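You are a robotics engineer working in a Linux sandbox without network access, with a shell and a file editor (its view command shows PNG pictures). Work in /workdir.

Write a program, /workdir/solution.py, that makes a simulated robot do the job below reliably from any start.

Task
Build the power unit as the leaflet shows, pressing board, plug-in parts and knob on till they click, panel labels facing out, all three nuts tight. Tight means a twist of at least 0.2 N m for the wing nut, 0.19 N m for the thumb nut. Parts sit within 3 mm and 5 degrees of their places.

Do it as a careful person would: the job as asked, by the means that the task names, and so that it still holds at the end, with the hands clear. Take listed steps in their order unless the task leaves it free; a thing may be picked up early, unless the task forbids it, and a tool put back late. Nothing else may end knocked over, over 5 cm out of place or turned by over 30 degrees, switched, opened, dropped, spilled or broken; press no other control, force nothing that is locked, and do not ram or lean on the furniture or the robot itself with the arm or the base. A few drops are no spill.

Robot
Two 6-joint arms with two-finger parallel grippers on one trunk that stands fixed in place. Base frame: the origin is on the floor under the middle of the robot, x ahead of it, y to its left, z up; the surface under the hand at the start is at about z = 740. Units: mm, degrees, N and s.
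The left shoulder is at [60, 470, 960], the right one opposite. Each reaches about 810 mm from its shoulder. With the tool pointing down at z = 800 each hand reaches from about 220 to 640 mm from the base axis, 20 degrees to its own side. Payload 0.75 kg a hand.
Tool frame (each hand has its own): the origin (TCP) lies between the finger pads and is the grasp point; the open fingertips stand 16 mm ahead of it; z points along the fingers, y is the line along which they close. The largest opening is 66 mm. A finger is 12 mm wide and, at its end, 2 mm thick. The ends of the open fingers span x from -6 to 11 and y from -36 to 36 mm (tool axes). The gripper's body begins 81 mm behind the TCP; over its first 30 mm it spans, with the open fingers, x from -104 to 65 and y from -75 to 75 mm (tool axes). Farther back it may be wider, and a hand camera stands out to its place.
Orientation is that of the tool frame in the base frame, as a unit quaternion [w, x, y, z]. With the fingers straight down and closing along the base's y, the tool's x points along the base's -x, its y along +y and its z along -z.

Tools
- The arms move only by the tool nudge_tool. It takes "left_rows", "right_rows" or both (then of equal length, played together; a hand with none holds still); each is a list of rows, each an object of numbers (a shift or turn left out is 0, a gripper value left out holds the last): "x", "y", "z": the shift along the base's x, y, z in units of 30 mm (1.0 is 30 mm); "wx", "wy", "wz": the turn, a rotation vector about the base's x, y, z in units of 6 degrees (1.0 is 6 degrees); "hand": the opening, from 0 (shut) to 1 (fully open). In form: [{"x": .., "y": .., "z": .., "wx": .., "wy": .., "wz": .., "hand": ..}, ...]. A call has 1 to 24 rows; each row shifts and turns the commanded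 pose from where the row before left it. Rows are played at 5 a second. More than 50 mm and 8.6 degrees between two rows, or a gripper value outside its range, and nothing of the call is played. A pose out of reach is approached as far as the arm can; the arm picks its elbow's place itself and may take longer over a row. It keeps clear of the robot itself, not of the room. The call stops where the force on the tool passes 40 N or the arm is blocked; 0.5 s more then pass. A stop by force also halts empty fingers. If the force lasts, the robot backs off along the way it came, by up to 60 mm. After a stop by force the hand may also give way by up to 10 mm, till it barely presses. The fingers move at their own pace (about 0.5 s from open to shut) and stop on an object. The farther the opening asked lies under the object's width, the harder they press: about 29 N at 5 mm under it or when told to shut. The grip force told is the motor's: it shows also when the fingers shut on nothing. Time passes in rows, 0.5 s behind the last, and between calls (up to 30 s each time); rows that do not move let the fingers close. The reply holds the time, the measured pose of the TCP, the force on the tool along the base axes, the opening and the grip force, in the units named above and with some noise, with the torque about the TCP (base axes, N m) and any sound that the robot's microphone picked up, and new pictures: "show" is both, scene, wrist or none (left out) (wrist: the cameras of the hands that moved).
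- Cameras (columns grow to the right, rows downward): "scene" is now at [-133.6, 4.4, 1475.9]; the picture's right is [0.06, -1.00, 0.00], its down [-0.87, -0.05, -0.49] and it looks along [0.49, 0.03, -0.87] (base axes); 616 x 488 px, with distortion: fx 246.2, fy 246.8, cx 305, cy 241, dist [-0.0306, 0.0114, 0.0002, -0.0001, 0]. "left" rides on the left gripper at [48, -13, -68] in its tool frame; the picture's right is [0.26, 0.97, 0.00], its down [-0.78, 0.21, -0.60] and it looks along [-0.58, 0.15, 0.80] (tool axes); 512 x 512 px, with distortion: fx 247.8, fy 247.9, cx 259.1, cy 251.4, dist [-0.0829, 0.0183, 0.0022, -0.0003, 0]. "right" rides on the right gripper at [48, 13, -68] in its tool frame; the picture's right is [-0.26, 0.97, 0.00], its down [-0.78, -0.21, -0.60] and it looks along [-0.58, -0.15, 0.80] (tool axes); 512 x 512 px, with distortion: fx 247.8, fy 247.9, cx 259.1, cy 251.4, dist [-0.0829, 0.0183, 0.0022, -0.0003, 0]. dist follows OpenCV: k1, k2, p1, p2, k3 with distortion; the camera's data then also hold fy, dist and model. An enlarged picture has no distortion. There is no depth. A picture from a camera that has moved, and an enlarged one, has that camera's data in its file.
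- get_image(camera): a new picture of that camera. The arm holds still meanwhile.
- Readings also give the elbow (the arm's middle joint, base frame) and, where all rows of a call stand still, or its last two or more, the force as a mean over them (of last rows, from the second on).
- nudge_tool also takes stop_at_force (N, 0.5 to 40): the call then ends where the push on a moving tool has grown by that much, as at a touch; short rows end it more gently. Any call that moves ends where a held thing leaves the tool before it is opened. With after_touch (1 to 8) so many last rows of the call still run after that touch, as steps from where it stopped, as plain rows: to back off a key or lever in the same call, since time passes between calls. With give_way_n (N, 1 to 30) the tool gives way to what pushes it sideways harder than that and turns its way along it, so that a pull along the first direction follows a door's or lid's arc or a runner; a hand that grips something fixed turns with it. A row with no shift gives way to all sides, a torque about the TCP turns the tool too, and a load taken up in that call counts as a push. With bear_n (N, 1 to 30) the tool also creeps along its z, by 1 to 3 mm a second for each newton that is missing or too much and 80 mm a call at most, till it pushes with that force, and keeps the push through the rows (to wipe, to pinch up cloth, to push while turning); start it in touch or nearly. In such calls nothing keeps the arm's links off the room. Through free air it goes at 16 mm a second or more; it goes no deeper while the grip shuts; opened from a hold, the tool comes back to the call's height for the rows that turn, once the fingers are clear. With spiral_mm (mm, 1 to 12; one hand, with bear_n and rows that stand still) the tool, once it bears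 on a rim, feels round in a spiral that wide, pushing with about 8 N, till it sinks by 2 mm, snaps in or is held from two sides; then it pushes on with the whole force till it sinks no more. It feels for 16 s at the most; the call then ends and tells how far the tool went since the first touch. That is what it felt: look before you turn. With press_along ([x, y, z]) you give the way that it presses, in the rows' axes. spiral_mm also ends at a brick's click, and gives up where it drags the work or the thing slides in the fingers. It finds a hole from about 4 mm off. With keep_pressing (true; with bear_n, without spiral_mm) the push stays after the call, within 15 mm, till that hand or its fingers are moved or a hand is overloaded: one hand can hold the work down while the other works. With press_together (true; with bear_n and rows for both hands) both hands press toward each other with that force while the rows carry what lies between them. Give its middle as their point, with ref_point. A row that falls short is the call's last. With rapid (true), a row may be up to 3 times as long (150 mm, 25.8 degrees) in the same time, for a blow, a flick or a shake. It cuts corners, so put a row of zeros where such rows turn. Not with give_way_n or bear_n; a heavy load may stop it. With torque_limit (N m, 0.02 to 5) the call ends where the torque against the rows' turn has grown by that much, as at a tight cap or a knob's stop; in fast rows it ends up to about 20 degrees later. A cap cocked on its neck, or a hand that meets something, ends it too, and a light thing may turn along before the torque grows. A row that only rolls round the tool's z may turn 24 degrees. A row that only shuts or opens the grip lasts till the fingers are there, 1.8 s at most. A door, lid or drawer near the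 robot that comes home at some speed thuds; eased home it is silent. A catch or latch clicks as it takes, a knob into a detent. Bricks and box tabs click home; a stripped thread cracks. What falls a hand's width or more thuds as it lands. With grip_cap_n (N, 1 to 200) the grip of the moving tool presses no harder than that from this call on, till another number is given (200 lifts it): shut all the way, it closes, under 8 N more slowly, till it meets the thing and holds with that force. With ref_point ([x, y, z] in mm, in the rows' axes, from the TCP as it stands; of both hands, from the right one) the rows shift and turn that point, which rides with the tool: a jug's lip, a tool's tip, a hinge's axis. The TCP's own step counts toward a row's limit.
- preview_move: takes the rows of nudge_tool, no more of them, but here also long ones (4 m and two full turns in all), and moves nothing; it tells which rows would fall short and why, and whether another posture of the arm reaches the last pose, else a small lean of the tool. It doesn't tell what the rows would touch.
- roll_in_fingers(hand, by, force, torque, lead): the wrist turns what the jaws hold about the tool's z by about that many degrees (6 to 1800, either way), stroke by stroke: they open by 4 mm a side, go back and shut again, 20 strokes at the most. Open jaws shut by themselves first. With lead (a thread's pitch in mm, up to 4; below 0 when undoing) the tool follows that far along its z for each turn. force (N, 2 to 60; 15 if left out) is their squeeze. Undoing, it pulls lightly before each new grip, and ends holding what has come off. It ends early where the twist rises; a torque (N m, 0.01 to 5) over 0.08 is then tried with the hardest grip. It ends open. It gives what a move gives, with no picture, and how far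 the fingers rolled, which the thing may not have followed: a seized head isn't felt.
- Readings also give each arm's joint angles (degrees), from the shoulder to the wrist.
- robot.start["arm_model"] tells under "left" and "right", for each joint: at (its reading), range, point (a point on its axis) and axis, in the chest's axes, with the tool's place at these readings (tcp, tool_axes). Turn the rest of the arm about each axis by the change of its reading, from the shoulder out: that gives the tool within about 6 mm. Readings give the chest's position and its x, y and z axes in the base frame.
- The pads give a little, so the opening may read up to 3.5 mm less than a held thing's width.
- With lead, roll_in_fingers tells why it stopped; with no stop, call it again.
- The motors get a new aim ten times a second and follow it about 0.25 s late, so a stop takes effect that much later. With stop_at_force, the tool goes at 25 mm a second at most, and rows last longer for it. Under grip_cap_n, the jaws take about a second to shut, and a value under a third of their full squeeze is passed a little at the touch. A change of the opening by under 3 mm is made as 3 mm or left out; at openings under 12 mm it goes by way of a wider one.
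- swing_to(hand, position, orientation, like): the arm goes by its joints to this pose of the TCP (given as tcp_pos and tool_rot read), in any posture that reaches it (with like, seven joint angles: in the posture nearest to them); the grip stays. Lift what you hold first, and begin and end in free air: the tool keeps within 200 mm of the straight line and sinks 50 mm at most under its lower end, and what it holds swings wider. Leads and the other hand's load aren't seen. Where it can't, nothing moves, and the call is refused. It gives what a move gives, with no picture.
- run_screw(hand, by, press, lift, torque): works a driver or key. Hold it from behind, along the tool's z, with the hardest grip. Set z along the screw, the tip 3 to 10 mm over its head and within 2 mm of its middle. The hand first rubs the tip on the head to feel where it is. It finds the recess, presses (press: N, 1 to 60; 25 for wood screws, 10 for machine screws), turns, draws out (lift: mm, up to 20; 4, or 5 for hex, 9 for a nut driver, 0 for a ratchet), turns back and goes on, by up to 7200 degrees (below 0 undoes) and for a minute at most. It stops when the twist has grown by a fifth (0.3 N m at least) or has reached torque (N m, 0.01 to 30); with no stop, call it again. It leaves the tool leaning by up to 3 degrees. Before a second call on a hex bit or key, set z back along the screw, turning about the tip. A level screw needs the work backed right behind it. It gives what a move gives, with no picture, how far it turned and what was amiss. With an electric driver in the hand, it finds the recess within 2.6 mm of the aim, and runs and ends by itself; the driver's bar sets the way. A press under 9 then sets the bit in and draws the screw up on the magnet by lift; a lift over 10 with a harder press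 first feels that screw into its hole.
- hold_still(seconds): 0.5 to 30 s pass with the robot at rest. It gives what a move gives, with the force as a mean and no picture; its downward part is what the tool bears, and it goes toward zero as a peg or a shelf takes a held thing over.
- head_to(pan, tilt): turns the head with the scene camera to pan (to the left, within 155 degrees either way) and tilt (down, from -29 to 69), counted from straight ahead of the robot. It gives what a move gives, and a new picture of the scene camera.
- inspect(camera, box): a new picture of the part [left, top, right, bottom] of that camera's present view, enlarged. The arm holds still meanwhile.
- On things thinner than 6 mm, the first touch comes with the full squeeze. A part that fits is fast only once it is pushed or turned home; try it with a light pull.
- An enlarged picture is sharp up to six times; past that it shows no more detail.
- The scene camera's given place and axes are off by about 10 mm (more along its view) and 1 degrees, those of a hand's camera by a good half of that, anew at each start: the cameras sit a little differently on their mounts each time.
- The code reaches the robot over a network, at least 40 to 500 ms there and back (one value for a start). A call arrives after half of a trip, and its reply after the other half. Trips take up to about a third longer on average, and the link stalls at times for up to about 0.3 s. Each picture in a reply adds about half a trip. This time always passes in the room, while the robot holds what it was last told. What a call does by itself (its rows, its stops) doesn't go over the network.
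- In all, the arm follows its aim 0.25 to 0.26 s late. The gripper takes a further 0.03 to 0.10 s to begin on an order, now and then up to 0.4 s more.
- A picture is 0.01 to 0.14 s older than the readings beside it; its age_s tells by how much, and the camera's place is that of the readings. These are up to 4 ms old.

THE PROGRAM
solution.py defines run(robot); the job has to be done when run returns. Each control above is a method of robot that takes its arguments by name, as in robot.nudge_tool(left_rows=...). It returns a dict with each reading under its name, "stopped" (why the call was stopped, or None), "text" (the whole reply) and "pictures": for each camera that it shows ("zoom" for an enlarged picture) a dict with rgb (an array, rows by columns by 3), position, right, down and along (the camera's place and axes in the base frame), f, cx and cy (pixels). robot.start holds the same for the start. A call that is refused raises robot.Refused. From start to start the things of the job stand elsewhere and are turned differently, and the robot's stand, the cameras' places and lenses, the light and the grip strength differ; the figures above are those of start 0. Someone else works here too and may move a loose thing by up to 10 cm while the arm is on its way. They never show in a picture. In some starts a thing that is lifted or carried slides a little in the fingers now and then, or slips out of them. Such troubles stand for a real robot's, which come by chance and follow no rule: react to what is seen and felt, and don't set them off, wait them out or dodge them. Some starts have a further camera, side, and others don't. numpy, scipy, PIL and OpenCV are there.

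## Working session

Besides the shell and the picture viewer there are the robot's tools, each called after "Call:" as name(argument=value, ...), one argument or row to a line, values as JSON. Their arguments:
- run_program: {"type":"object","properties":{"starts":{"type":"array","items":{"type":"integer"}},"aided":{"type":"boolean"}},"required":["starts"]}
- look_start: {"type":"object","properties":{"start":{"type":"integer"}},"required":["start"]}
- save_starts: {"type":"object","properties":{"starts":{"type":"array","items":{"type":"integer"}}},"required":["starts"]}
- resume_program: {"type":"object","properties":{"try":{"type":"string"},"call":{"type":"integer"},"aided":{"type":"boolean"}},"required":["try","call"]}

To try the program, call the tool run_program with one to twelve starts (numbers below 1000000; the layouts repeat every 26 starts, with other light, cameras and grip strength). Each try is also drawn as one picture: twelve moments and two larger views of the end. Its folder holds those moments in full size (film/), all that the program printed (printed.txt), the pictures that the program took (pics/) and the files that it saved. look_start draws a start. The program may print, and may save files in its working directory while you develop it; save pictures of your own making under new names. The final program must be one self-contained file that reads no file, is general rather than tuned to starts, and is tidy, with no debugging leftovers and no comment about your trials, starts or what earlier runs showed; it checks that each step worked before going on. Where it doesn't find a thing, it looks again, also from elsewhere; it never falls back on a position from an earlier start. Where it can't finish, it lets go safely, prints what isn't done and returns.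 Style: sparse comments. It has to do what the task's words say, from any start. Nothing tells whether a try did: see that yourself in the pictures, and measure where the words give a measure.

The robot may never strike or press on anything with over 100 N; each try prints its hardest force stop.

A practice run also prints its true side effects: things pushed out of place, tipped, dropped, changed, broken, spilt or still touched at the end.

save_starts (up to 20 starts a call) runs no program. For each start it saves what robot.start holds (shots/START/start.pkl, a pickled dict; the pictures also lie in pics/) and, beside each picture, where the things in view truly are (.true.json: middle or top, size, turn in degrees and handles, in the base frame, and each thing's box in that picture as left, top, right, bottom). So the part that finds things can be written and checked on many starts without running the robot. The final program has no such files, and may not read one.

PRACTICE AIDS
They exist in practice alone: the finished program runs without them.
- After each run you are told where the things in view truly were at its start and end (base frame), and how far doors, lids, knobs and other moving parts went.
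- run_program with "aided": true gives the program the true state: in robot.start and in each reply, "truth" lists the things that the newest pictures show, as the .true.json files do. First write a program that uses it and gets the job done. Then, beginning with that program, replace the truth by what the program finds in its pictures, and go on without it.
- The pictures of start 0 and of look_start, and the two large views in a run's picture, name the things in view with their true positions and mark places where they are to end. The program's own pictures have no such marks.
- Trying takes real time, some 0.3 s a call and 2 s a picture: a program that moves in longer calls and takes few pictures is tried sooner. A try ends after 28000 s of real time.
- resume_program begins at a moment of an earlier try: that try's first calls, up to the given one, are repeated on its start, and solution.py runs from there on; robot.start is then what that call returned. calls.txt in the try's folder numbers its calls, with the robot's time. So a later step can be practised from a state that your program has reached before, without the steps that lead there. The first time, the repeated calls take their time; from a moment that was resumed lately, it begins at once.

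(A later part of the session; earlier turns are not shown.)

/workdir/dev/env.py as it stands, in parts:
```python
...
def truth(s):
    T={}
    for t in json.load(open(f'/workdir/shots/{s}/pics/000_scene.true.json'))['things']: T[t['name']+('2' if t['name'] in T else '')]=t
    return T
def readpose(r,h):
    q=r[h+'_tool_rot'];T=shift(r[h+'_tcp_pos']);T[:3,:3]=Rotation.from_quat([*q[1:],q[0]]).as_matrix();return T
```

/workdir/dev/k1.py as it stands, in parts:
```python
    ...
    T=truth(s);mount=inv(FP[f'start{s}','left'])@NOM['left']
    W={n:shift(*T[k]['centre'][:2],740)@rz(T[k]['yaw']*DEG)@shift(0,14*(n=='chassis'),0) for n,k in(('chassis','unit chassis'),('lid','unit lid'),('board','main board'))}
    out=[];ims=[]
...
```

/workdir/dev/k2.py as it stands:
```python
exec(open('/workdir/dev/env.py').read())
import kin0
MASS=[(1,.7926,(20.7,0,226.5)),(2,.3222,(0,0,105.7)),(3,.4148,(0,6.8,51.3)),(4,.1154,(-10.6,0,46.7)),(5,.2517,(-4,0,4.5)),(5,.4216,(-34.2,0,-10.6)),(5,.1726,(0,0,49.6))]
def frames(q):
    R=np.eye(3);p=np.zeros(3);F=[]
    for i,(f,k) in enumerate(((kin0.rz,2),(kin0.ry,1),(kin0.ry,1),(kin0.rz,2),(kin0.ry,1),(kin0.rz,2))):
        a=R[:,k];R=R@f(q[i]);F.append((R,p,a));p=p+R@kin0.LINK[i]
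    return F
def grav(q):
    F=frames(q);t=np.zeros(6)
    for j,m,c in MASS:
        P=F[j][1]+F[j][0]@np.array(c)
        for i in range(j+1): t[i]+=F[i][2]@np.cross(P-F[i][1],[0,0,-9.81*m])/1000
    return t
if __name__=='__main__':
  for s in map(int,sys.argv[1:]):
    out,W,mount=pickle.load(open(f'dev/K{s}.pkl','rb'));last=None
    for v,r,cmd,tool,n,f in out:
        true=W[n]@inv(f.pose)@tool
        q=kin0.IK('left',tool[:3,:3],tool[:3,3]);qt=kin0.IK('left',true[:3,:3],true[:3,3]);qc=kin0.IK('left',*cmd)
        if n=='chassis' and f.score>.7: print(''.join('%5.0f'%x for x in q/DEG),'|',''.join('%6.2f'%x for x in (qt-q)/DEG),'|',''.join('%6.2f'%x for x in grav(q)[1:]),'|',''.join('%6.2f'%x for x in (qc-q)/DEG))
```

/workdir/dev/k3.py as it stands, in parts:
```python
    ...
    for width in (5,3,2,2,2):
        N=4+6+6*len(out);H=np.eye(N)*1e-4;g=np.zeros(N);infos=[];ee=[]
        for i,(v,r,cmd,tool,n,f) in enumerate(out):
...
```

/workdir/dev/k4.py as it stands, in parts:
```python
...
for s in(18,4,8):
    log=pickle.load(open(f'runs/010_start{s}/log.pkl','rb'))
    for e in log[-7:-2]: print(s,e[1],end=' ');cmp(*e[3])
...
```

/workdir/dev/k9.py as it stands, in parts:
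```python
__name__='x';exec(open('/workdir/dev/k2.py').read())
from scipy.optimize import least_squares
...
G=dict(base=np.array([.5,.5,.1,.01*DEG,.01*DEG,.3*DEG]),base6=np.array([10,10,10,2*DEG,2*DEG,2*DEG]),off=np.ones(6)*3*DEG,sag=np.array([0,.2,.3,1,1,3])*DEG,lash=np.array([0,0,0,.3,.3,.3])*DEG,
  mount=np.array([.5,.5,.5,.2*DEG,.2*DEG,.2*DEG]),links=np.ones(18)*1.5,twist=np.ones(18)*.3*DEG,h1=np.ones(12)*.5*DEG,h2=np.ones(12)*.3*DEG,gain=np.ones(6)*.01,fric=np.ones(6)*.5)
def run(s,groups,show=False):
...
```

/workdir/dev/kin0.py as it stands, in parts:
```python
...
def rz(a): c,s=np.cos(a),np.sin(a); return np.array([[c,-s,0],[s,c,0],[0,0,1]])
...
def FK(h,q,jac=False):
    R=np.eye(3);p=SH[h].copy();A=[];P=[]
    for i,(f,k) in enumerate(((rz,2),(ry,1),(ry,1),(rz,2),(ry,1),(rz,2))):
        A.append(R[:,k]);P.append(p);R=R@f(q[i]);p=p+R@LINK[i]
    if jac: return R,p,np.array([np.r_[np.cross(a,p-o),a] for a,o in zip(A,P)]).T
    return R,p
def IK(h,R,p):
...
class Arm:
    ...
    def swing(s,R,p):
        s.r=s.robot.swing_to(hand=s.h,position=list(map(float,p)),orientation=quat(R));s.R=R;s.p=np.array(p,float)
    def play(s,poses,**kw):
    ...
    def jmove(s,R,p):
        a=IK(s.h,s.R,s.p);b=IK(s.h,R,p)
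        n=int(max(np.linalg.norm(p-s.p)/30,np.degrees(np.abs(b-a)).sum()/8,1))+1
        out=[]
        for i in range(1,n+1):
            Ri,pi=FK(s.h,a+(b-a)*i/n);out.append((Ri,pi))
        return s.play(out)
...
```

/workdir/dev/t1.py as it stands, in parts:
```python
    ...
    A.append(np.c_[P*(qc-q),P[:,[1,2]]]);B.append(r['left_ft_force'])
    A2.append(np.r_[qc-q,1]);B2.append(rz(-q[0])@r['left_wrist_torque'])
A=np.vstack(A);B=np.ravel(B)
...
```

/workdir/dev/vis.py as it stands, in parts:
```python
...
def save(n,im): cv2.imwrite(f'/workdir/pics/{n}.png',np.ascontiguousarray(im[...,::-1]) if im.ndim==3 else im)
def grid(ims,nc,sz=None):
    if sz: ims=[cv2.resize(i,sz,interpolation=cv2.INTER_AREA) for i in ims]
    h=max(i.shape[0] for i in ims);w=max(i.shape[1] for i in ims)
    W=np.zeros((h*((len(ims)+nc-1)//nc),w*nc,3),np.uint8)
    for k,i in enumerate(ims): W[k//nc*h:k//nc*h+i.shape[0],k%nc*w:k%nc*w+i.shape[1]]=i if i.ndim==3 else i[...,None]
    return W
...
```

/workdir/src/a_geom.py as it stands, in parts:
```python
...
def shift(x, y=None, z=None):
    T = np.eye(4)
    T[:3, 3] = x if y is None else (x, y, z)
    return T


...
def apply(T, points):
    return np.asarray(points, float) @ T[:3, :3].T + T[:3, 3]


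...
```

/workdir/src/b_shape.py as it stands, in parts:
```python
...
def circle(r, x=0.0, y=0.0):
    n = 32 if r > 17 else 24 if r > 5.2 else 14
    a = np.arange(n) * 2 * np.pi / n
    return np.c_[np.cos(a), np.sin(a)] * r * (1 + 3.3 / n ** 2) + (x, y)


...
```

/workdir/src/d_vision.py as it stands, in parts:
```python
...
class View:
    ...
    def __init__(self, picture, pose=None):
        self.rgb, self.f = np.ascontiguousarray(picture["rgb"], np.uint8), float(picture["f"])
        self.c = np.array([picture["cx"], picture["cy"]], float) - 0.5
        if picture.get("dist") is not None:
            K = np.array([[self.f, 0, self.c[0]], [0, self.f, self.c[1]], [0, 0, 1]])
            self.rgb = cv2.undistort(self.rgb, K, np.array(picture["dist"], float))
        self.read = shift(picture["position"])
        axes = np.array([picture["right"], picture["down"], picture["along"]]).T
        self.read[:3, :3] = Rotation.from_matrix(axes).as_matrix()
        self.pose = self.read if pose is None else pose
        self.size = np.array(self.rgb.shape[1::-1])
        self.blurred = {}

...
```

```bash
cd /workdir && python dev/f1.py >/dev/null && python dev/f2.py | tail -14 | cut -c1-200 | head -7; python dev/k1.py 18 4 8 >/dev/null;sed -i 's/N=4+6+6\*len(out);H=np.eye(N)\*1e-4/N=4+6+6*len(out);H=np.eye(N)*1e-4;H[:4,:4]=np.eye(4)*1e12/' dev/k3.py; python dev/k3.py 18 4 8 >/dev/null; cat > dev/k10.py <<'E'
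exec(open('/workdir/dev/k9.py').read())
G['mount']*=4
for s in(8,18,4):
    E,tcp,Q,TG,QC=run(s,'base off sag lash mount'.split(),True)
    if s==8:
        for e,t,q,g,c in list(zip(E,tcp,Q,TG,QC))[:22]: print((q/DEG).round(),t,e[3:]/DEG,g[1:])
    run(s,'base6 off sag lash mount links twist h1 h2 fric'.split(),True)
E
python dev/k10.py x
```

```text
2 0.36 xa=-1.287, xb=8.668, ka=0.360, kb=0.218, xh=2.067, zh=1.151, ka2=0.327, kb2=0.189, y0=0.033, si=0.099, t=1.747, so=0.382
[0.1  0.1  0.   0.   0.11 0.06 0.   0.   0.01 0.   0.05 0.   0.1  0.01 0.05 0.02 0.07 0.02]
[[  0.47   5.34   0.67  -0.79   0.15  -0.33]
 [ -6.65  -8.24   2.    -0.45   0.18  -0.6 ]
 [  9.76   2.    -6.36   0.27   0.53  -0.3 ]
 [  1.76  -7.23   2.69   0.42   0.41  -0.55]
 [ -2.68  -0.77   5.9   -0.31   0.36   0.12]
8 base off sag lash mount | chi2 706 rms [0.46 0.69 0.39] [0.32 0.19 0.07]
    base [ 2.4  -0.79 -0.01 -0.   -0.02 -0.44]
    off [ 0.03 -0.89  1.21 -0.05 -0.9   3.01]
    sag [ 0.    0.04 -0.06  0.08  0.09 -2.48]
    lash [-0.   -0.    0.   -0.   -0.    0.03]
    mount [-0.21  0.48  0.31  0.14 -0.15  0.14]
[ -38.    7.  107.    0.   31. -160.] [-0.55 -0.14 -0.56] [ 0.1  -0.32 -0.  ] [ 6.24  4.25 -0.07  0.44 -0.03]
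[ -23.   18.   92.   -0.   70. -143.] [-0.13 -0.38 -0.2 ] [ 0.17 -0.13 -0.05] [ 7.02  3.8  -0.11 -0.13  0.  ]
[ -32.    2.  108.   21.   55. -128.] [ 0.66 -0.3   0.14] [0.13 0.12 0.06] [ 5.56  4.12 -0.41  0.14 -0.06]
[ -26.   13.   83.    0.   85. -110.] [-0.1  -1.6  -0.09] [ 0.3  -0.04  0.01] [ 6.81  4.11 -0.17 -0.06  0.  ]
[ 27.   9. 101.   0.  72. -93.] [ 0.07  0.36 -0.76] [-0.33 -0.03 -0.06] [ 6.13  3.9  -0.17 -0.03  0.  ]
[-25.  16.  93.  -6.  75. -79.] [-0.3  -0.44 -0.19] [ 0.14 -0.17  0.04] [ 6.93  3.94 -0.07 -0.02  0.01]
[-21.  18.  93.  -0.  69. -59.] [-0.12 -0.15 -0.07] [ 0.13 -0.11 -0.01] [ 7.17  3.97 -0.15  0.08  0.  ]
[-29. -29. 152.   5.  22. -49.] [-0.25 -0.48  1.13] [0.31 0.07 0.09] [ 1.89  4.13 -0.14  0.63 -0.06]
[-44.  37.  66.   7.  65. -37.] [-0.61 -0.07 -0.55] [ 0.36 -0.38  0.03] [ 9.42  4.42 -0.21  0.33 -0.01]
[-26.  16.  89.   0.  77.  -9.] [-0.3  -0.5  -0.13] [ 0.21 -0.15 -0.01] [ 7.11  4.18 -0.05  0.13  0.  ]
[-21.  18.  93.   0.  70.   8.] [-0.31 -0.15  0.1 ] [ 0.08 -0.15  0.01] [ 7.23  4.06 -0.01  0.15  0.  ]
[-11.  -8. 132. -27.  41.  57.] [-0.25 -0.18  0.36] [ 0.17 -0.24  0.15] [ 4.09  3.83  0.28  0.26 -0.01]
[ 27. -25. 157.   2.  14.  40.] [0.34 0.85 0.52] [-0.41  0.14 -0.17] [1.93 3.77 0.05 0.65 0.06]
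[-24.  12.  92.   0.  77.  59.] [-0.2  -0.33 -0.11] [ 0.04 -0.12 -0.07] [ 6.64  4.14  0.1   0.07 -0.  ]
[-33.  10.  94.  23.  82.  71.] [-0.46 -1.26  0.19] [ 0.43 -0.17 -0.05] [ 6.32  4.04 -0.26 -0.05  0.  ]
[-19.  14.  95.   0.  71.  92.] [-0.26  0.02 -0.44] [ 0.   -0.15 -0.01] [ 6.73  3.95  0.11 -0.   -0.  ]
[-42.  44.  50.  -0.  77. 110.] [ 0.75 -2.71  1.  ] [ 1.46  0.37 -0.09] [9.8  4.29 0.12 0.11 0.02]
[-20.  18.  91. -12.  78. 140.] [-0.32 -0.59 -0.07] [ 0.15 -0.15  0.  ] [ 6.95  3.77  0.25 -0.21  0.01]
[-23.  34.  75.  -0.  87. 143.] [-0.62 -0.08 -0.24] [ 0.02 -0.23  0.03] [ 8.34  3.58  0.06 -0.37 -0.02]
[-24.  12.  86.   0.  84. 160.] [-0.5  -0.69 -0.06] [ 0.13 -0.21 -0.03] [ 6.5   3.99  0.02 -0.16 -0.  ]
[ 24.  -5. 120.   5.  59. 166.] [-0.35  0.42 -0.64] [-0.26 -0.17 -0.06] [ 4.3   3.77 -0.06 -0.03 -0.01]
[-21.  16. 103.   0.  62. 143.] [-0.34 -0.17 -0.06] [ 0.16 -0.18 -0.03] [ 6.5   3.52  0.05 -0.13 -0.  ]
8 base6 off sag lash mount links twist h1 h2 fric | chi2 253 rms [0.43 0.49 0.26] [0.2  0.17 0.05]
    base6 [ 0.71  2.45  1.41 -0.1  -0.73 -0.1 ]
    off [-0.4   0.67  0.53 -0.16 -1.06  3.05]
    sag [-0.   -0.04  0.    0.21  0.08 -0.3 ]
    lash [0.   0.   0.   0.   0.   0.02]
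    mount [-0.27  0.32 -0.05  0.14 -0.11  0.12]
    links [-0.39  0.04  0.03  0.01  0.04  0.08  0.64  0.04  0.6   0.22 -0.02  0.6  -0.16 -0.02 -0.03 -0.16  0.18 -0.03]
    twist [ 0.01 -0.03  0.   -0.    0.01  0.08 -0.01 -0.08  0.01 -0.02 -0.01  0.01 -0.02 -0.01  0.03  0.01 -0.    0.07]
    h1 [-0.15 -0.07  0.29 -0.04  0.07  0.01  0.   -0.01  0.14  0.05 -0.03 -0.01]
    h2 [ 0.06  0.09  0.01  0.13 -0.01  0.    0.03 -0.02  0.08 -0.01 -0.01 -0.  ]
    fric [ 0.02  0.01 -0.01  0.04  0.01  0.02]
18 base off sag lash mount | chi2 1091 rms [0.93 0.71 0.32] [0.2  0.21 0.14]
    base [ 2.77 -1.24 -0.01 -0.   -0.   -0.06]
    off [ 0.08  0.63 -0.61  0.5   1.83  1.65]
    sag [ 0.   -0.03  0.01 -0.05  0.03  0.4 ]
    lash [-0.    0.   -0.   -0.04 -0.03 -0.05]
    mount [-0.12  0.61  0.45  0.2  -0.17  0.04]
18 base6 off sag lash mount links twist h1 h2 fric | chi2 375 rms [0.67 0.48 0.24] [0.16 0.2  0.07]
    base6 [ 2.63 -1.21 -2.29 -0.    0.32 -0.07]
    off [-0.19 -0.67  0.7   0.73  1.87  1.82]
    sag [ 0.    0.05 -0.01  0.15 -0.14 -0.22]
    lash [ 0.    0.    0.   -0.05 -0.02 -0.01]
    mount [-0.02  0.15 -0.03  0.1  -0.21  0.02]
    links [ 0.56  0.03 -0.05 -0.1   0.03  0.   -2.3   0.03  0.51  0.75 -0.24  0.51 -0.62 -0.24 -0.02 -0.01  0.08 -0.02]
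    twist [ 0.02  0.01  0.04  0.09  0.04  0.24  0.14  0.3  -0.03 -0.18 -0.01  0.03  0.26  0.03 -0.04  0.02  0.01 -0.04]
    h1 [-0.18 -0.1  -1.05  0.08 -0.29  0.02  0.04 -0.04  0.21 -0.1  -0.51  0.03]
    h2 [-0.1  -0.16 -0.03  0.1   0.27  0.03 -0.07  0.04 -0.33  0.07  0.19  0.01]
    fric [-0.06 -0.   -0.   -0.1  -0.   -0.  ]
4 base off sag lash mount | chi2 5270 rms [0.54 1.86 0.51] [0.25 0.28 0.11]
    base [ 1.91 -1.64 -0.    0.   -0.   -0.13]
    off [-1.53  1.49 -1.57  4.66  1.54  4.53]
    sag [-0.   -0.05  0.1  -0.05 -0.07 -0.53]
    lash [-0.   -0.    0.    0.01 -0.01  0.  ]
    mount [ 0.16  0.41 -0.53  0.08 -0.24  0.25]
4 base6 off sag lash mount links twist h1 h2 fric | chi2 2229 rms [0.54 1.2  0.34] [0.17 0.17 0.1 ]
    base6 [10.76 -1.17 -3.7  -0.53 -1.09 -0.86]
    off [-2.03  1.7   0.34  4.65  1.54  3.76]
    sag [-0.   -0.04 -0.16  0.09 -0.44 -0.79]
    lash [ 0.   -0.    0.    0.    0.05  0.03]
    mount [ 0.15  0.22 -0.67  0.05 -0.23  0.18]
    links [-1.31 -0.07 -0.09  0.06 -0.07 -0.12 -0.07 -0.07 -0.48  0.06  0.28 -0.48  1.14  0.28 -0.38  0.08  0.13 -0.38]
    twist [ 0.23  0.   -0.   -0.06  0.02 -0.53 -0.48  0.01  0.04  0.31 -0.    0.05 -0.06 -0.06  0.03  0.03 -0.03  0.04]
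    h1 [-1.05  0.18 -0.14  0.42  0.26  0.02 -0.29 -0.08 -0.05  0.04 -0.13 -0.05]
    h2 [-0.19  0.06  0.04 -0.13  0.02 -0.03  0.54 -0.02 -0.06 -0.17  0.18 -0.02]
    fric [ 0.26 -0.01  0.01 -0.11  0.11  0.13]
```

```bash
cd /workdir
cat > dev/s1.py <<'E'
__name__='x';exec(open('/workdir/dev/k2.py').read())
for s in(18,8,4):
    log=[e for e in pickle.load(open(f'runs/010_start{s}/log.pkl','rb')) if e[0]=='cal'];D=[];TA=[];G=[]
    for e in log:
        r=e[2];T=readpose(r,'left');q=kin0.IK('left',T[:3,:3],T[:3,3]);J=kin0.FK('left',q,True)[2]
        D.append(kin0.IK('left',*e[4])-q);TA.append(J.T@np.r_[np.array(r['left_mean force'])/1000,r['left_wrist_torque']]);G.append(grav(q))
    D,TA,G=map(np.array,(D,TA,G))
    for j in range(6):
        A=np.c_[TA[:,j],G[:,j],np.ones(len(D))];x=np.linalg.lstsq(A,D[:,j],rcond=1e-4)[0]
        print(s,j,'k %.0f'%(-1/x[0]),'kg %.0f'%(-1/(x[1]+1e-9)),'c %.2f'%(x[2]/DEG),'res %.2f'%((A@x-D[:,j]).std()/DEG),'sd %.2f'%(D[:,j].std()/DEG),'tau range',np.percentile(TA[:,j],[3,25,75,97]))
print(repr(log[0][3][0]['right'].tolist()),log[0][3][0]['position'].tolist())
for s in range(26):
    t=truth(s)['unit chassis'];C=shift(*t['centre'][:2],740)@rz(t['yaw']*DEG)@shift(0,14,0)
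    print(s,t['centre'][:2],t['yaw'],[int(norm(apply(C,(*p,0))[:2]-(60,470))) for p in((-126,0),(126,0),(-80,34),(74,40),(70,-98),(83,-40))],int(norm(apply(C,(126,0,0))[:2]-(60,-470))))
E
python dev/s1.py
```

```text
18 0 k 753 kg -1000000000 c -0.11 res 0.16 sd 0.16 tau range [-0.6  -0.08  0.09  0.42]
18 1 k -433 kg -703 c -1.57 res 0.69 sd 0.72 tau range [-1.59 -0.18  0.98  2.25]
18 2 k 418 kg 102 c 1.73 res 0.57 sd 0.73 tau range [-3.61 -2.83  3.26  4.08]
18 3 k 238 kg 86 c 0.01 res 0.24 sd 0.26 tau range [-0.15 -0.04  0.05  0.15]
18 4 k -2158 kg 275 c 0.06 res 0.39 sd 0.39 tau range [-3.02 -1.71  1.8   3.58]
18 5 k 16 kg -11 c -0.12 res 0.34 sd 0.37 tau range [-0.06 -0.03  0.02  0.09]
8 0 k -1474 kg -1000000000 c 0.07 res 0.16 sd 0.16 tau range [-0.45 -0.1   0.21  0.49]
8 1 k 954 kg -1084 c -1.06 res 0.63 sd 0.64 tau range [-1.17 -0.01  0.61  1.72]
8 2 k 388 kg 877 c -0.24 res 0.24 sd 0.44 tau range [-3.11 -2.33  2.71  3.71]
8 3 k 61 kg 43 c -0.10 res 0.42 sd 0.48 tau range [-0.19 -0.08  0.05  0.15]
8 4 k -2596 kg 88 c 0.03 res 0.27 sd 0.32 tau range [-2.38 -1.49  1.47  2.84]
8 5 k 48 kg -5 c 0.08 res 0.45 sd 0.53 tau range [-0.08 -0.03  0.03  0.08]
4 0 k 25211 kg -1000000000 c 0.08 res 0.15 sd 0.15 tau range [-0.66 -0.13  0.08  0.49]
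4 1 k -152 kg -3167 c -1.42 res 0.71 sd 0.78 tau range [-1.16 -0.06  1.09  2.05]
4 2 k 444 kg 390 c 0.08 res 0.35 sd 0.53 tau range [-4.2  -2.82  3.06  3.82]
4 3 k 67 kg 139 c 0.03 res 0.23 sd 0.24 tau range [-0.16 -0.08  0.05  0.18]
4 4 k -3259 kg 174 c 0.05 res 0.32 sd 0.34 tau range [-3.6  -1.83  2.29  3.16]
4 5 k 76 kg -24 c 0.00 res 0.35 sd 0.35 tau range [-0.07 -0.03  0.02  0.07]
[-0.8333, -0.5504, -0.0514] [426.5, -12.6, 1039.7]
0 [487.0, 263.0] -96.0 [461, 542, 500, 552, 429, 486] 741
1 [435.0, 113.0] -93.0 [458, 616, 510, 607, 511, 557] 595
2 [519.0, 204.0] -92.0 [497, 611, 543, 614, 499, 553] 720
3 [448.0, 90.0] -91.0 [477, 645, 530, 633, 541, 586] 589
4 [448.0, 114.0] -85.0 [453, 633, 507, 617, 532, 575] 617
5 [592.0, 146.0] 99.0 [701, 537, 644, 534, 650, 594] 890
6 [430.0, 217.0] -87.0 [398, 543, 447, 536, 437, 484] 684
7 [438.0, 223.0] -87.0 [403, 545, 452, 539, 438, 486] 693
8 [441.0, 311.0] -87.0 [389, 491, 431, 495, 380, 433] 769
9 [496.0, 50.0] -90.0 [537, 707, 591, 695, 603, 648] 598
10 [443.0, 122.0] -90.0 [454, 618, 507, 607, 513, 559] 612
11 [531.0, 207.0] -89.0 [501, 623, 548, 624, 512, 565] 735
12 [469.0, 244.0] -178.0 [584, 374, 560, 439, 365, 383] 751
13 [562.0, 141.0] -96.0 [567, 678, 613, 683, 566, 621] 698
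14 [460.0, 299.0] -74.0 [381, 532, 431, 524, 427, 474] 790
15 [486.0, 202.0] -81.0 [443, 602, 495, 592, 497, 544] 716
16 [496.0, 100.0] -90.0 [511, 669, 564, 661, 563, 610] 632
17 [483.0, 121.0] -91.0 [492, 644, 544, 637, 537, 585] 636
18 [485.0, 267.0] -83.0 [430, 559, 477, 557, 450, 500] 763
19 [446.0, 150.0] -90.0 [444, 599, 495, 590, 493, 540] 635
20 [502.0, 48.0] -75.0 [516, 727, 573, 702, 636, 671] 631
21 [476.0, 252.0] -91.0 [441, 549, 485, 552, 437, 491] 733
22 [453.0, 154.0] -89.0 [447, 602, 498, 593, 496, 543] 644
23 [484.0, 144.0] -179.0 [645, 453, 627, 518, 428, 454] 668
24 [481.0, 72.0] 8.0 [497, 655, 492, 590, 688, 653] 790
25 [520.0, 168.0] -178.0 [664, 463, 643, 528, 445, 468] 704
```

```bash
cd /workdir && cat > solution.py <<'E'
import sys; sys.path.insert(0,'/workdir/dev')
from kin0 import *
import pickle
OFF=np.radians([.08,.41,-.57,.5,1.83,1.65])
def cal(R,p): return FK('left',IK('left',R,np.array(p,float)-[2.8,-1.2,0])-OFF)
def run(robot):
    L=Arm(robot,'left');Rr=Arm(robot,'right')
    D=np.diag([-1.,1,-1])
    Rr.swing(D,[350,-350,1000]);L.swing(D,[400,300,1000])
    log=[]
    def rec(tag,r=None):
        r=r or L.r;log.append((tag,{k:v for k,v in r.items() if k not in('pictures','truth')},(L.R,L.p)))
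    def jc(q,tag,n=1): 
        a=IK('left',L.R,L.p);L.play([FK('left',a+(q-a)*i/n) for i in range(1,n+1)]+[FK('left',q)]*2);rec(tag)
    print(robot.preview_move(left_rows=[{'x':0.1}])['text'][:600])
    print(robot.preview_move(left_rows=[{'x':20}])['text'][:600])
    robot.nudge_tool(left_rows=[{'hand':0}])
    L.jmove(*cal(D,[385,420,790]))
    q0=IK('left',L.R,L.p)
    for j in range(6):
        for k in (4,0,-1,-2,-3,-4,-5,-6,-7,-6,-5,-4,-3,-2,-1,0):
            q=q0.copy();q[j]+=np.radians(k*[.15,.35,.3,.2,.2,.3][j]);jc(q,f'j{j}')
    rec('wait',robot.hold_still(seconds=5))
    L.jmove(*cal(D,[385,420,770]))
    for z in range(768,725,-3):
        L.play([cal(D,[385,420,z])]*3);rec('press')
        if L.r['stopped'] or L.r['left_ft_force'][2]>24: break
    L.jmove(*cal(D,[385,420,900]))
    robot.nudge_tool(left_rows=[{'hand':.6}])
    C=rz(np.radians(-83));o=np.array([485,267,740])+C@[0,14,0]
    R=C@rz(np.pi/2)@D;p=o+C@[126,-35,66]
    L.jmove(*cal(R,p+[0,0,80]));L.jmove(*cal(R,p+[0,0,5]));rec('at')
    rec('grip',robot.nudge_tool(left_rows=[{'hand':0}],show='wrist'))
    for k in range(1,15):
        L.play([cal(R,p+[-8*k+4,0,8]),cal(R,p+[-8*k,0,8])]);rec('drag')
        if L.r['stopped']: break
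    robot.nudge_tool(left_rows=[{'hand':.5}],show='wrist');L.jmove(L.R,L.p+[0,0,100])
    pickle.dump(log,open('log.pkl','wb'))
E
```

```text
(no output)
```

Call:
run_program(
  starts=[18],
  aided=true,
)

```text
start 18: the program ran to its end; ended at 174 s after 132 calls; force stops 0; side effects: none; picture: runs/011_start18/film.png
truly, at the start (base frame, mm): unit chassis middle [485.0, 267.0, 781.0], turned -83.0 degrees; white transformer seat middle [249.0, 358.0, 747.0], turned 154.0 degrees; ring transformer middle [286.0, 263.0, 755.0], turned -88.0 degrees; clamp disc middle [205.0, -28.0, 744.0], turned 129.0 degrees; case fan middle [617.0, -126.0, 765.0], turned 140.0 degrees; white front panel middle [490.0, 555.0, 775.0], turned -90.0 degrees; black rear panel middle [530.0, 555.0, 775.0], turned -90.0 degrees; unit lid middle [332.0, 626.0, 753.0], turned 112.0 degrees; main board middle [491.0, 15.0, 752.0], turned -84.0 degrees; blue capacitor middle [303.0, 119.0, 752.0], turned -13.0 degrees; blue capacitor middle [371.0, 19.0, 752.0], turned -64.0 degrees; yellow choke middle [543.0, -244.0, 751.0], turned -172.0 degrees; red relay middle [304.0, -66.0, 751.0], turned -142.0 degrees; black heat sink middle [600.0, 26.0, 756.0], turned -86.0 degrees; white fuse middle [276.0, 25.0, 755.0], turned -90.0 degrees; white fuse middle [312.0, 25.0, 755.0], turned -90.0 degrees
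truly, at the end (base frame, mm): unit chassis middle [431.0, 270.0, 781.0], turned -101.0 degrees; white transformer seat middle [249.0, 358.0, 747.0], turned 154.0 degrees; ring transformer middle [286.0, 263.0, 755.0], turned -88.0 degrees; clamp disc middle [205.0, -28.0, 744.0], turned 129.0 degrees; case fan middle [617.0, -126.0, 765.0], turned 140.0 degrees; white front panel middle [490.0, 555.0, 775.0], turned -90.0 degrees; black rear panel middle [530.0, 555.0, 775.0], turned -90.0 degrees; unit lid middle [332.0, 626.0, 753.0], turned 112.0 degrees; main board middle [491.0, 15.0, 752.0], turned -84.0 degrees; blue capacitor middle [303.0, 119.0, 752.0], turned -13.0 degrees; blue capacitor middle [371.0, 19.0, 752.0], turned -64.0 degrees; yellow choke middle [543.0, -244.0, 751.0], turned -172.0 degrees; red relay middle [304.0, -66.0, 751.0], turned -142.0 degrees; black heat sink middle [600.0, 26.0, 756.0], turned -86.0 degrees; white fuse middle [276.0, 25.0, 755.0], turned -90.0 degrees; white fuse middle [312.0, 25.0, 755.0], turned -90.0 degrees
every row is in reach
left hand would fall short: row 1 (row 1: the arm is stretched; short by 410.0 mm and 0.0 degrees; no clear posture reaches the last pose from here)
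```

```bash
cd /workdir && cat > dev/s2.py <<'E'
__name__='x';exec(open('/workdir/dev/k2.py').read())
log=pickle.load(open(f'runs/011_start18/log.pkl','rb'))
def Q(e):
    T=readpose(e[1],'left');return kin0.IK('left',T[:3,:3],T[:3,3])
q0=kin0.IK('left',*log[1][2]);print(q0/DEG,grav(q0))
for j in range(6):
    E=[e for e in log if e[0]==f'j{j}']
    print(j,'cmd',np.array([kin0.IK('left',*e[2])[j]-q0[j] for e in E])/DEG);print('  got',np.array([Q(e)[j]-q0[j] for e in E])/DEG)
for e in log[95:]:
    r=e[1];print(e[0],e[2][1],r['left_tcp_pos'],(kin0.IK('left',*e[2])-Q(e))/DEG,np.array(r.get('left_mean force',r['left_ft_force'])),r['left_wrist_torque'],r['left_width'])
E
python dev/s2.py
```

```text
[ -8.69  16.7  126.42  -0.5   35.21 -10.26] [ 0.    5.75  2.7  -0.03  0.19 -0.  ]
0 cmd [ 0.6   0.   -0.15 -0.3  -0.45 -0.6  -0.75 -0.9  -1.05 -0.9  -0.75 -0.6  -0.45 -0.3  -0.15  0.  ]
  got [ 0.45  0.12 -0.16 -0.33 -0.5  -0.5  -0.56 -0.67 -1.01 -1.   -0.64 -0.64 -0.48 -0.35 -0.26 -0.26]
1 cmd [ 1.4   0.   -0.35 -0.7  -1.05 -1.4  -1.75 -2.1  -2.45 -2.1  -1.75 -1.4  -1.05 -0.7  -0.35  0.  ]
  got [ 1.59  1.54  1.02  0.96  0.34  0.19 -0.49 -0.64 -1.08 -1.1  -1.1  -1.11 -0.91 -0.52 -0.28  0.23]
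2 cmd [ 1.2  0.  -0.3 -0.6 -0.9 -1.2 -1.5 -1.8 -2.1 -1.8 -1.5 -1.2 -0.9 -0.6 -0.3  0. ]
  got [ 1.14  0.53  0.46  0.15 -0.42 -0.73 -0.96 -1.36 -1.49 -1.51 -1.41 -1.18 -1.15 -0.8  -0.45  0.1 ]
3 cmd [ 0.8  0.  -0.2 -0.4 -0.6 -0.8 -1.  -1.2 -1.4 -1.2 -1.  -0.8 -0.6 -0.4 -0.2  0. ]
  got [ 0.43  0.07  0.04 -0.15 -0.57 -0.54 -0.96 -0.96 -1.15 -1.15 -0.98 -0.85 -0.85 -0.85 -0.01 -0.01]
4 cmd [ 0.8  0.  -0.2 -0.4 -0.6 -0.8 -1.  -1.2 -1.4 -1.2 -1.  -0.8 -0.6 -0.4 -0.2  0. ]
  got [ 0.62  0.09  0.09  0.09 -0.03 -0.96 -0.96 -1.26 -1.26 -1.24 -1.31 -0.88 -0.88 -0.88 -0.27 -0.27]
5 cmd [ 1.2  0.  -0.3 -0.6 -0.9 -1.2 -1.5 -1.8 -2.1 -1.8 -1.5 -1.2 -0.9 -0.6 -0.3  0. ]
  got [ 0.72  0.68  0.31  0.31 -0.97 -0.97 -1.09 -1.19 -1.95 -1.95 -1.43 -1.42 -1.5  -0.49 -0.46 -0.07]
j5 [385.17 419.27 790.62] [382.5, 420.5, 786.8] [-0.07 -0.54 -0.24 -0.21  0.18  0.07] [-1.31  0.24  1.61] [-0.04, -0.19, 0.08] 0.0
wait [385.17 419.27 790.62] [382.5, 420.5, 786.8] [-0.07 -0.54 -0.24 -0.21  0.18  0.07] [-2.82  0.56  1.11] [-0.12, -0.19, 0.07] 0.0
press [385.22 419.36 768.79] [383.7, 420.5, 768.1] [-0.09 -0.11 -0.   -0.22 -0.37  0.05] [0.11 0.15 3.38] [0.01, 0.22, 0.06] 0.0
press [385.23 419.38 765.81] [383.2, 420.2, 764.3] [-0.05 -0.29  0.07 -0.14 -0.49  0.03] [-0.56  0.69  3.47] [0.05, 0.2, 0.0] 0.0
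press [385.24 419.39 762.83] [383.5, 420.0, 761.5] [-0.08 -0.25  0.04  0.05 -0.37 -0.17] [0.07 0.42 3.31] [-0.02, 0.21, 0.02] 0.0
press [385.25 419.4  759.86] [383.6, 420.1, 758.0] [-0.02 -0.32 -0.01 -0.2  -0.16  0.11] [-0.25  0.13  3.48] [-0.01, 0.22, 0.03] 0.0
press [385.26 419.42 756.88] [383.4, 420.0, 756.2] [-0.   -0.13  0.04 -0.16 -0.5   0.08] [-1.42  0.24  6.56] [-0.02, 0.15, 0.08] 0.0
press [385.26 419.43 753.9 ] [383.5, 420.1, 756.0] [-0.01  0.4  -0.04 -0.2  -0.84  0.11] [-3.81  1.18 17.47] [0.02, 0.25, 0.07] 0.0
press [385.27 419.44 750.93] [383.6, 420.2, 755.8] [-0.03  0.89 -0.04 -0.2  -1.33  0.08] [-8.47  1.55 28.11] [0.05, 0.38, 0.04] 0.0
at [478.63 136.1  812.14] [478.5, 136.5, 809.0] [-0.03 -0.54  0.4  -0.   -0.33 -0.19] [ 1.5 -1.1  3. ] [0.14, 0.1, -0.03] 40.0
grip [478.63 136.1  812.14] [477.6, 136.4, 807.5] [ 0.01 -0.6   0.21  0.08 -0.16 -0.19] [ 3.55 -2.87  3.81] [-0.1, 0.17, 0.0] 11.7
drag [470.55 136.13 815.11] [476.7, 136.7, 807.6] [-0.41 -1.43  1.18 -0.15  0.44 -0.53] [ 15.8 -11.7  -0.2] [-0.03, -0.06, -0.01] 11.7
drag [462.48 136.17 815.09] [469.6, 137.9, 807.6] [-0.53 -1.41  1.12 -0.33  0.48 -1.61] [ 17.6 -12.5   1.6] [0.07, 0.1, -0.27] 11.7
drag [454.41 136.2  815.07] [462.5, 139.1, 807.4] [-0.64 -1.41  1.04 -0.52  0.56 -2.21] [ 17.7 -11.9   0. ] [0.1, 0.13, -0.37] 12.0
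drag [446.35 136.23 815.05] [454.6, 140.1, 807.0] [-0.78 -1.49  1.1  -0.44  0.34 -2.72] [ 17.3 -11.9  -0.3] [0.02, 0.11, -0.43] 12.2
drag [438.28 136.26 815.03] [448.2, 141.4, 806.6] [-0.96 -1.58  1.17 -0.64  0.37 -3.15] [ 16.8 -10.6  -0.2] [0.08, 0.01, -0.47] 12.4
drag [430.22 136.29 815.01] [440.6, 142.5, 807.0] [-1.1  -1.45  1.   -0.65  0.41 -3.39] [ 16.9 -10.4  -0.6] [0.14, 0.2, -0.52] 12.7
drag [422.16 136.32 814.99] [433.0, 143.5, 806.4] [-1.23 -1.54  1.   -0.67  0.32 -3.4 ] [ 16.7 -10.3  -0.6] [0.03, 0.14, -0.52] 13.1
drag [414.1  136.35 814.98] [425.0, 144.4, 806.1] [-1.29 -1.5   0.85 -0.79  0.36 -3.64] [15.9 -9.6 -2.3] [0.1, 0.17, -0.55] 13.3
drag [406.04 136.37 814.96] [416.9, 145.2, 805.7] [-1.3  -1.52  0.78 -1.    0.29 -3.53] [15.9 -8.7 -1.1] [-0.04, 0.04, -0.58] 13.8
drag [397.98 136.4  814.94] [409.0, 146.2, 805.5] [-1.45 -1.48  0.63 -0.92  0.31 -3.83] [16.6 -8.7 -2.8] [0.06, 0.19, -0.62] 14.0
drag [389.92 136.42 814.92] [403.0, 147.0, 805.2] [-1.68 -1.69  0.93 -1.03  0.13 -3.99] [15.9 -7.  -3. ] [0.13, 0.18, -0.67] 14.3
drag [381.86 136.45 814.9 ] [395.5, 147.1, 804.9] [-1.72 -1.79  1.03 -1.14  0.04 -3.96] [16.1 -6.5 -2.7] [0.01, 0.15, -0.64] 14.5
drag [373.8  136.47 814.88] [387.8, 147.8, 804.8] [-1.8  -1.7   0.81 -1.27  0.24 -4.18] [16.1 -6.1 -3.9] [0.02, 0.15, -0.74] 15.0
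drag [365.74 136.49 814.86] [380.9, 148.2, 804.6] [-1.92 -1.83  0.97 -1.38  0.12 -4.35] [16.3 -8.  -2.7] [0.03, 0.18, -0.73] 15.2
```

```bash
cd /workdir
cat > solution.py <<'E'
import sys; sys.path.insert(0,'/workdir/dev')
from kin0 import *
import pickle
def run(robot):
    L=Arm(robot,'left');Rr=Arm(robot,'right')
    D=np.diag([-1.,1,-1])
    Rr.swing(D,[350,-350,1000]);L.swing(D,[480,250,900])
    log=[]
    def rec(tag,r=None):
        r=r or L.r;log.append((tag,{k:v for k,v in r.items() if k not in('pictures','truth','text')},(L.R,L.p)))
    def jc(q,tag,n=1): 
        a=IK('left',L.R,L.p);L.play([FK('left',a+(q-a)*i/n) for i in range(1,n+1)]);rec(tag)
    q0=IK('left',L.R,L.p)
    for rep in range(2):
      for k in [*range(0,25),*range(25,0,-1)]:
        jc(q0+np.radians(k*np.array([.05,-.12,-.1,.08,.08,.12])),'ramp')
    rng=np.random.default_rng(0)
    for n in (1,6):
      for k in range(25): jc(q0+np.radians(rng.normal(0,1.,6)),f'rand{n}',n)
    for per in (1,2):
      for k in range(15):
        q=q0+np.radians(rng.normal(0,1.,6))
        L.play([FK('left',q+np.radians([.4,1.2,.8,.7,.7,1.2])*(-1)**(i//per)*(1-(i//per)/8)) for i in range(8*per+1)]);rec(f'dither{per}')
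    pickle.dump(log,open('log.pkl','wb'))
E
cat > dev/s3.py <<'E'
__name__='x';exec(open('/workdir/dev/k2.py').read())
def Q(e):
    T=readpose(e[1],'left');return kin0.IK('left',T[:3,:3],T[:3,3])
def plot(series,lim,size=300,lines=True):
    im=np.full((size,size,3),255,np.uint8);x0,x1,y0,y1=lim
    px=lambda x,y:(int((x-x0)/(x1-x0)*size),int((y1-y)/(y1-y0)*size))
    for t in np.arange(-10,10,.5): cv2.line(im,px(t,y0),px(t,y1),(220,)*3 if t else (120,)*3);cv2.line(im,px(x0,t),px(x1,t),(220,)*3 if t else (120,)*3)
    for (X,Y),c in zip(series,[(255,0,0),(0,0,255),(0,150,0),(0,0,0)]):
        P=[px(*p) for p in zip(X,Y)]
        for p in P: cv2.circle(im,p,2,c,-1)
        if lines: cv2.polylines(im,[np.array(P)],False,c)
    return cv2.rectangle(im,(0,0),(size-1,size-1),(0,0,0))
ims=[]
for d in sys.argv[1:]:
    log=pickle.load(open(d+'/log.pkl','rb'));tag=np.array([e[0] for e in log])
    C=np.array([kin0.IK('left',*e[2]) for e in log])/DEG;R=np.array([Q(e) for e in log])/DEG
    A=np.array([e[1]['left_joint angles'] for e in log])[:,[0,1,3,4,5,6]]*[-1,1,1,-1,1,-1];print((A-R).mean(0),(A-R).std(0));R=A-(A-R).mean(0)
    for j in range(6):
        c=C[:100,j]-C[0,j];r=R[:100,j]-C[0,j];ims.append(plot([(c[:50],r[:50]),(c[50:],r[50:])],(c.min()-.2,c.max()+.2,r.min()-.2,r.max()+.2)))
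    for j in range(6):
        m=(R-C)[tag=='dither2',j].mean();ims.append(plot([((C[1:,j]-R[:-1,j])[tag[1:]==t]+m,(R-C)[1:,j][tag[1:]==t]-m) for t in('rand1','rand6','dither1','dither2')],(-3,3,-1.2,1.2),lines=False))
    for t in('rand1','rand6','dither1','dither2'): print(t,(R-C)[tag==t].mean(0),(R-C)[tag==t].std(0),np.std([e[1]['left_tcp_pos']-e[2][1] for e in log if e[0]==t],0))
    print(grav(C[0]*DEG))
save('c1',grid(ims,6))
E
```

```text
(no output)
```

Call:
run_program(
  starts=[18,4],
  aided=true,
)

```text
start 18: the program ran to its end; ended at 255 s after 182 calls; force stops 0; side effects: none; picture: runs/012_start18/film.png
truly, at the start (base frame, mm): unit chassis middle [485.0, 267.0, 781.0], turned -83.0 degrees; white transformer seat middle [249.0, 358.0, 747.0], turned 154.0 degrees; ring transformer middle [286.0, 263.0, 755.0], turned -88.0 degrees; clamp disc middle [205.0, -28.0, 744.0], turned 129.0 degrees; case fan middle [617.0, -126.0, 765.0], turned 140.0 degrees; white front panel middle [490.0, 555.0, 775.0], turned -90.0 degrees; black rear panel middle [530.0, 555.0, 775.0], turned -90.0 degrees; unit lid middle [332.0, 626.0, 753.0], turned 112.0 degrees; main board middle [491.0, 15.0, 752.0], turned -84.0 degrees; blue capacitor middle [303.0, 119.0, 752.0], turned -13.0 degrees; blue capacitor middle [371.0, 19.0, 752.0], turned -64.0 degrees; yellow choke middle [543.0, -244.0, 751.0], turned -172.0 degrees; red relay middle [304.0, -66.0, 751.0], turned -142.0 degrees; black heat sink middle [600.0, 26.0, 756.0], turned -86.0 degrees; white fuse middle [276.0, 25.0, 755.0], turned -90.0 degrees; white fuse middle [312.0, 25.0, 755.0], turned -90.0 degrees
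truly, at the end (base frame, mm): unit chassis middle [485.0, 267.0, 781.0], turned -83.0 degrees; white transformer seat middle [249.0, 358.0, 747.0], turned 154.0 degrees; ring transformer middle [286.0, 263.0, 755.0], turned -88.0 degrees; clamp disc middle [205.0, -28.0, 744.0], turned 129.0 degrees; case fan middle [617.0, -126.0, 765.0], turned 140.0 degrees; white front panel middle [490.0, 555.0, 775.0], turned -90.0 degrees; black rear panel middle [530.0, 555.0, 775.0], turned -90.0 degrees; unit lid middle [332.0, 626.0, 753.0], turned 112.0 degrees; main board middle [491.0, 15.0, 752.0], turned -84.0 degrees; blue capacitor middle [303.0, 119.0, 752.0], turned -13.0 degrees; blue capacitor middle [371.0, 19.0, 752.0], turned -64.0 degrees; yellow choke middle [543.0, -244.0, 751.0], turned -172.0 degrees; red relay middle [304.0, -66.0, 751.0], turned -142.0 degrees; black heat sink middle [600.0, 26.0, 756.0], turned -86.0 degrees; white fuse middle [276.0, 25.0, 755.0], turned -90.0 degrees; white fuse middle [312.0, 25.0, 755.0], turned -90.0 degrees

start 4: the program ran to its end; ended at 244 s after 182 calls; force stops 0; side effects: none; picture: runs/012_start4/film.png
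truly, at the start (base frame, mm): unit chassis middle [448.0, 114.0, 781.0], turned -85.0 degrees; white transformer seat middle [255.0, 197.0, 747.0], turned -101.0 degrees; ring transformer middle [250.0, 118.0, 755.0], turned -170.0 degrees; clamp disc middle [254.0, 32.0, 744.0], turned -88.0 degrees; case fan middle [635.0, -223.0, 765.0], turned -84.0 degrees; white front panel middle [490.0, 405.0, 775.0], turned -90.0 degrees; black rear panel middle [530.0, 405.0, 775.0], turned -90.0 degrees; unit lid middle [346.0, 415.0, 753.0], turned -86.0 degrees; main board middle [510.0, -132.0, 752.0], turned -93.0 degrees; blue capacitor middle [622.0, -13.0, 752.0], turned 37.0 degrees; blue capacitor middle [614.0, -154.0, 752.0], turned -103.0 degrees; yellow choke middle [536.0, -285.0, 751.0], turned 26.0 degrees; red relay middle [406.0, -305.0, 751.0], turned -7.0 degrees; black heat sink middle [275.0, -249.0, 756.0], turned 76.0 degrees; white fuse middle [276.0, -125.0, 755.0], turned -90.0 degrees; white fuse middle [312.0, -125.0, 755.0], turned -90.0 degrees
truly, at the end (base frame, mm): unit chassis middle [448.0, 114.0, 781.0], turned -85.0 degrees; white transformer seat middle [255.0, 197.0, 747.0], turned -101.0 degrees; ring transformer middle [250.0, 118.0, 755.0], turned -170.0 degrees; clamp disc middle [254.0, 32.0, 744.0], turned -88.0 degrees; case fan middle [635.0, -223.0, 765.0], turned -84.0 degrees; white front panel middle [490.0, 405.0, 775.0], turned -90.0 degrees; black rear panel middle [530.0, 405.0, 775.0], turned -90.0 degrees; unit lid middle [346.0, 415.0, 753.0], turned -86.0 degrees; main board middle [510.0, -132.0, 752.0], turned -93.0 degrees; blue capacitor middle [622.0, -13.0, 752.0], turned 37.0 degrees; blue capacitor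 middle [614.0, -154.0, 752.0], turned -103.0 degrees; yellow choke middle [536.0, -285.0, 751.0], turned 26.0 degrees; red relay middle [406.0, -305.0, 751.0], turned -7.0 degrees; black heat sink middle [275.0, -249.0, 756.0], turned 76.0 degrees; white fuse middle [276.0, -125.0, 755.0], turned -90.0 degrees; white fuse middle [312.0, -125.0, 755.0], turned -90.0 degrees
```

```bash
cd /workdir && python dev/s3.py runs/012_start18 runs/012_start4
```

```text
[ 0.01  0.02 -0.02 -0.02  0.05  0.05] [0.04 0.05 0.07 0.05 0.09 0.06]
rand1 [-0.04  1.04  0.56  0.   -0.1  -0.04] [0.15 0.65 0.48 0.22 0.35 0.21] [2.12 1.2  5.48]
rand6 [ 0.05  1.22  0.54 -0.02 -0.01 -0.03] [0.14 0.64 0.43 0.21 0.24 0.25] [2.03 1.42 5.59]
dither1 [ 0.09  1.19  0.32 -0.08  0.14  0.15] [0.1  0.34 0.15 0.07 0.14 0.13] [0.73 0.99 2.82]
dither2 [ 0.17  1.11  0.25 -0.1   0.13  0.23] [0.07 0.14 0.18 0.08 0.15 0.08] [0.87 0.79 1.14]
[ 0.    8.23  4.1  -0.09  0.15  0.  ]
[ 0.    0.01 -0.03 -0.02  0.05  0.05] [0.04 0.05 0.07 0.06 0.07 0.06]
rand1 [ 0.02  1.01  0.38 -0.03  0.09  0.01] [0.15 0.71 0.44 0.22 0.22 0.24] [1.8  1.19 5.37]
rand6 [ 0.05  1.22  0.56 -0.06  0.01 -0.05] [0.15 0.67 0.32 0.23 0.23 0.23] [1.76 1.42 5.51]
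dither1 [ 0.12  1.05  0.35 -0.13  0.09  0.13] [0.03 0.33 0.31 0.08 0.16 0.1 ] [1.23 0.74 2.79]
dither2 [ 0.13  1.1   0.2  -0.19  0.16  0.19] [0.06 0.19 0.2  0.08 0.18 0.1 ] [0.62 0.63 1.41]
[ 0.    8.23  4.1  -0.09  0.15  0.  ]
```

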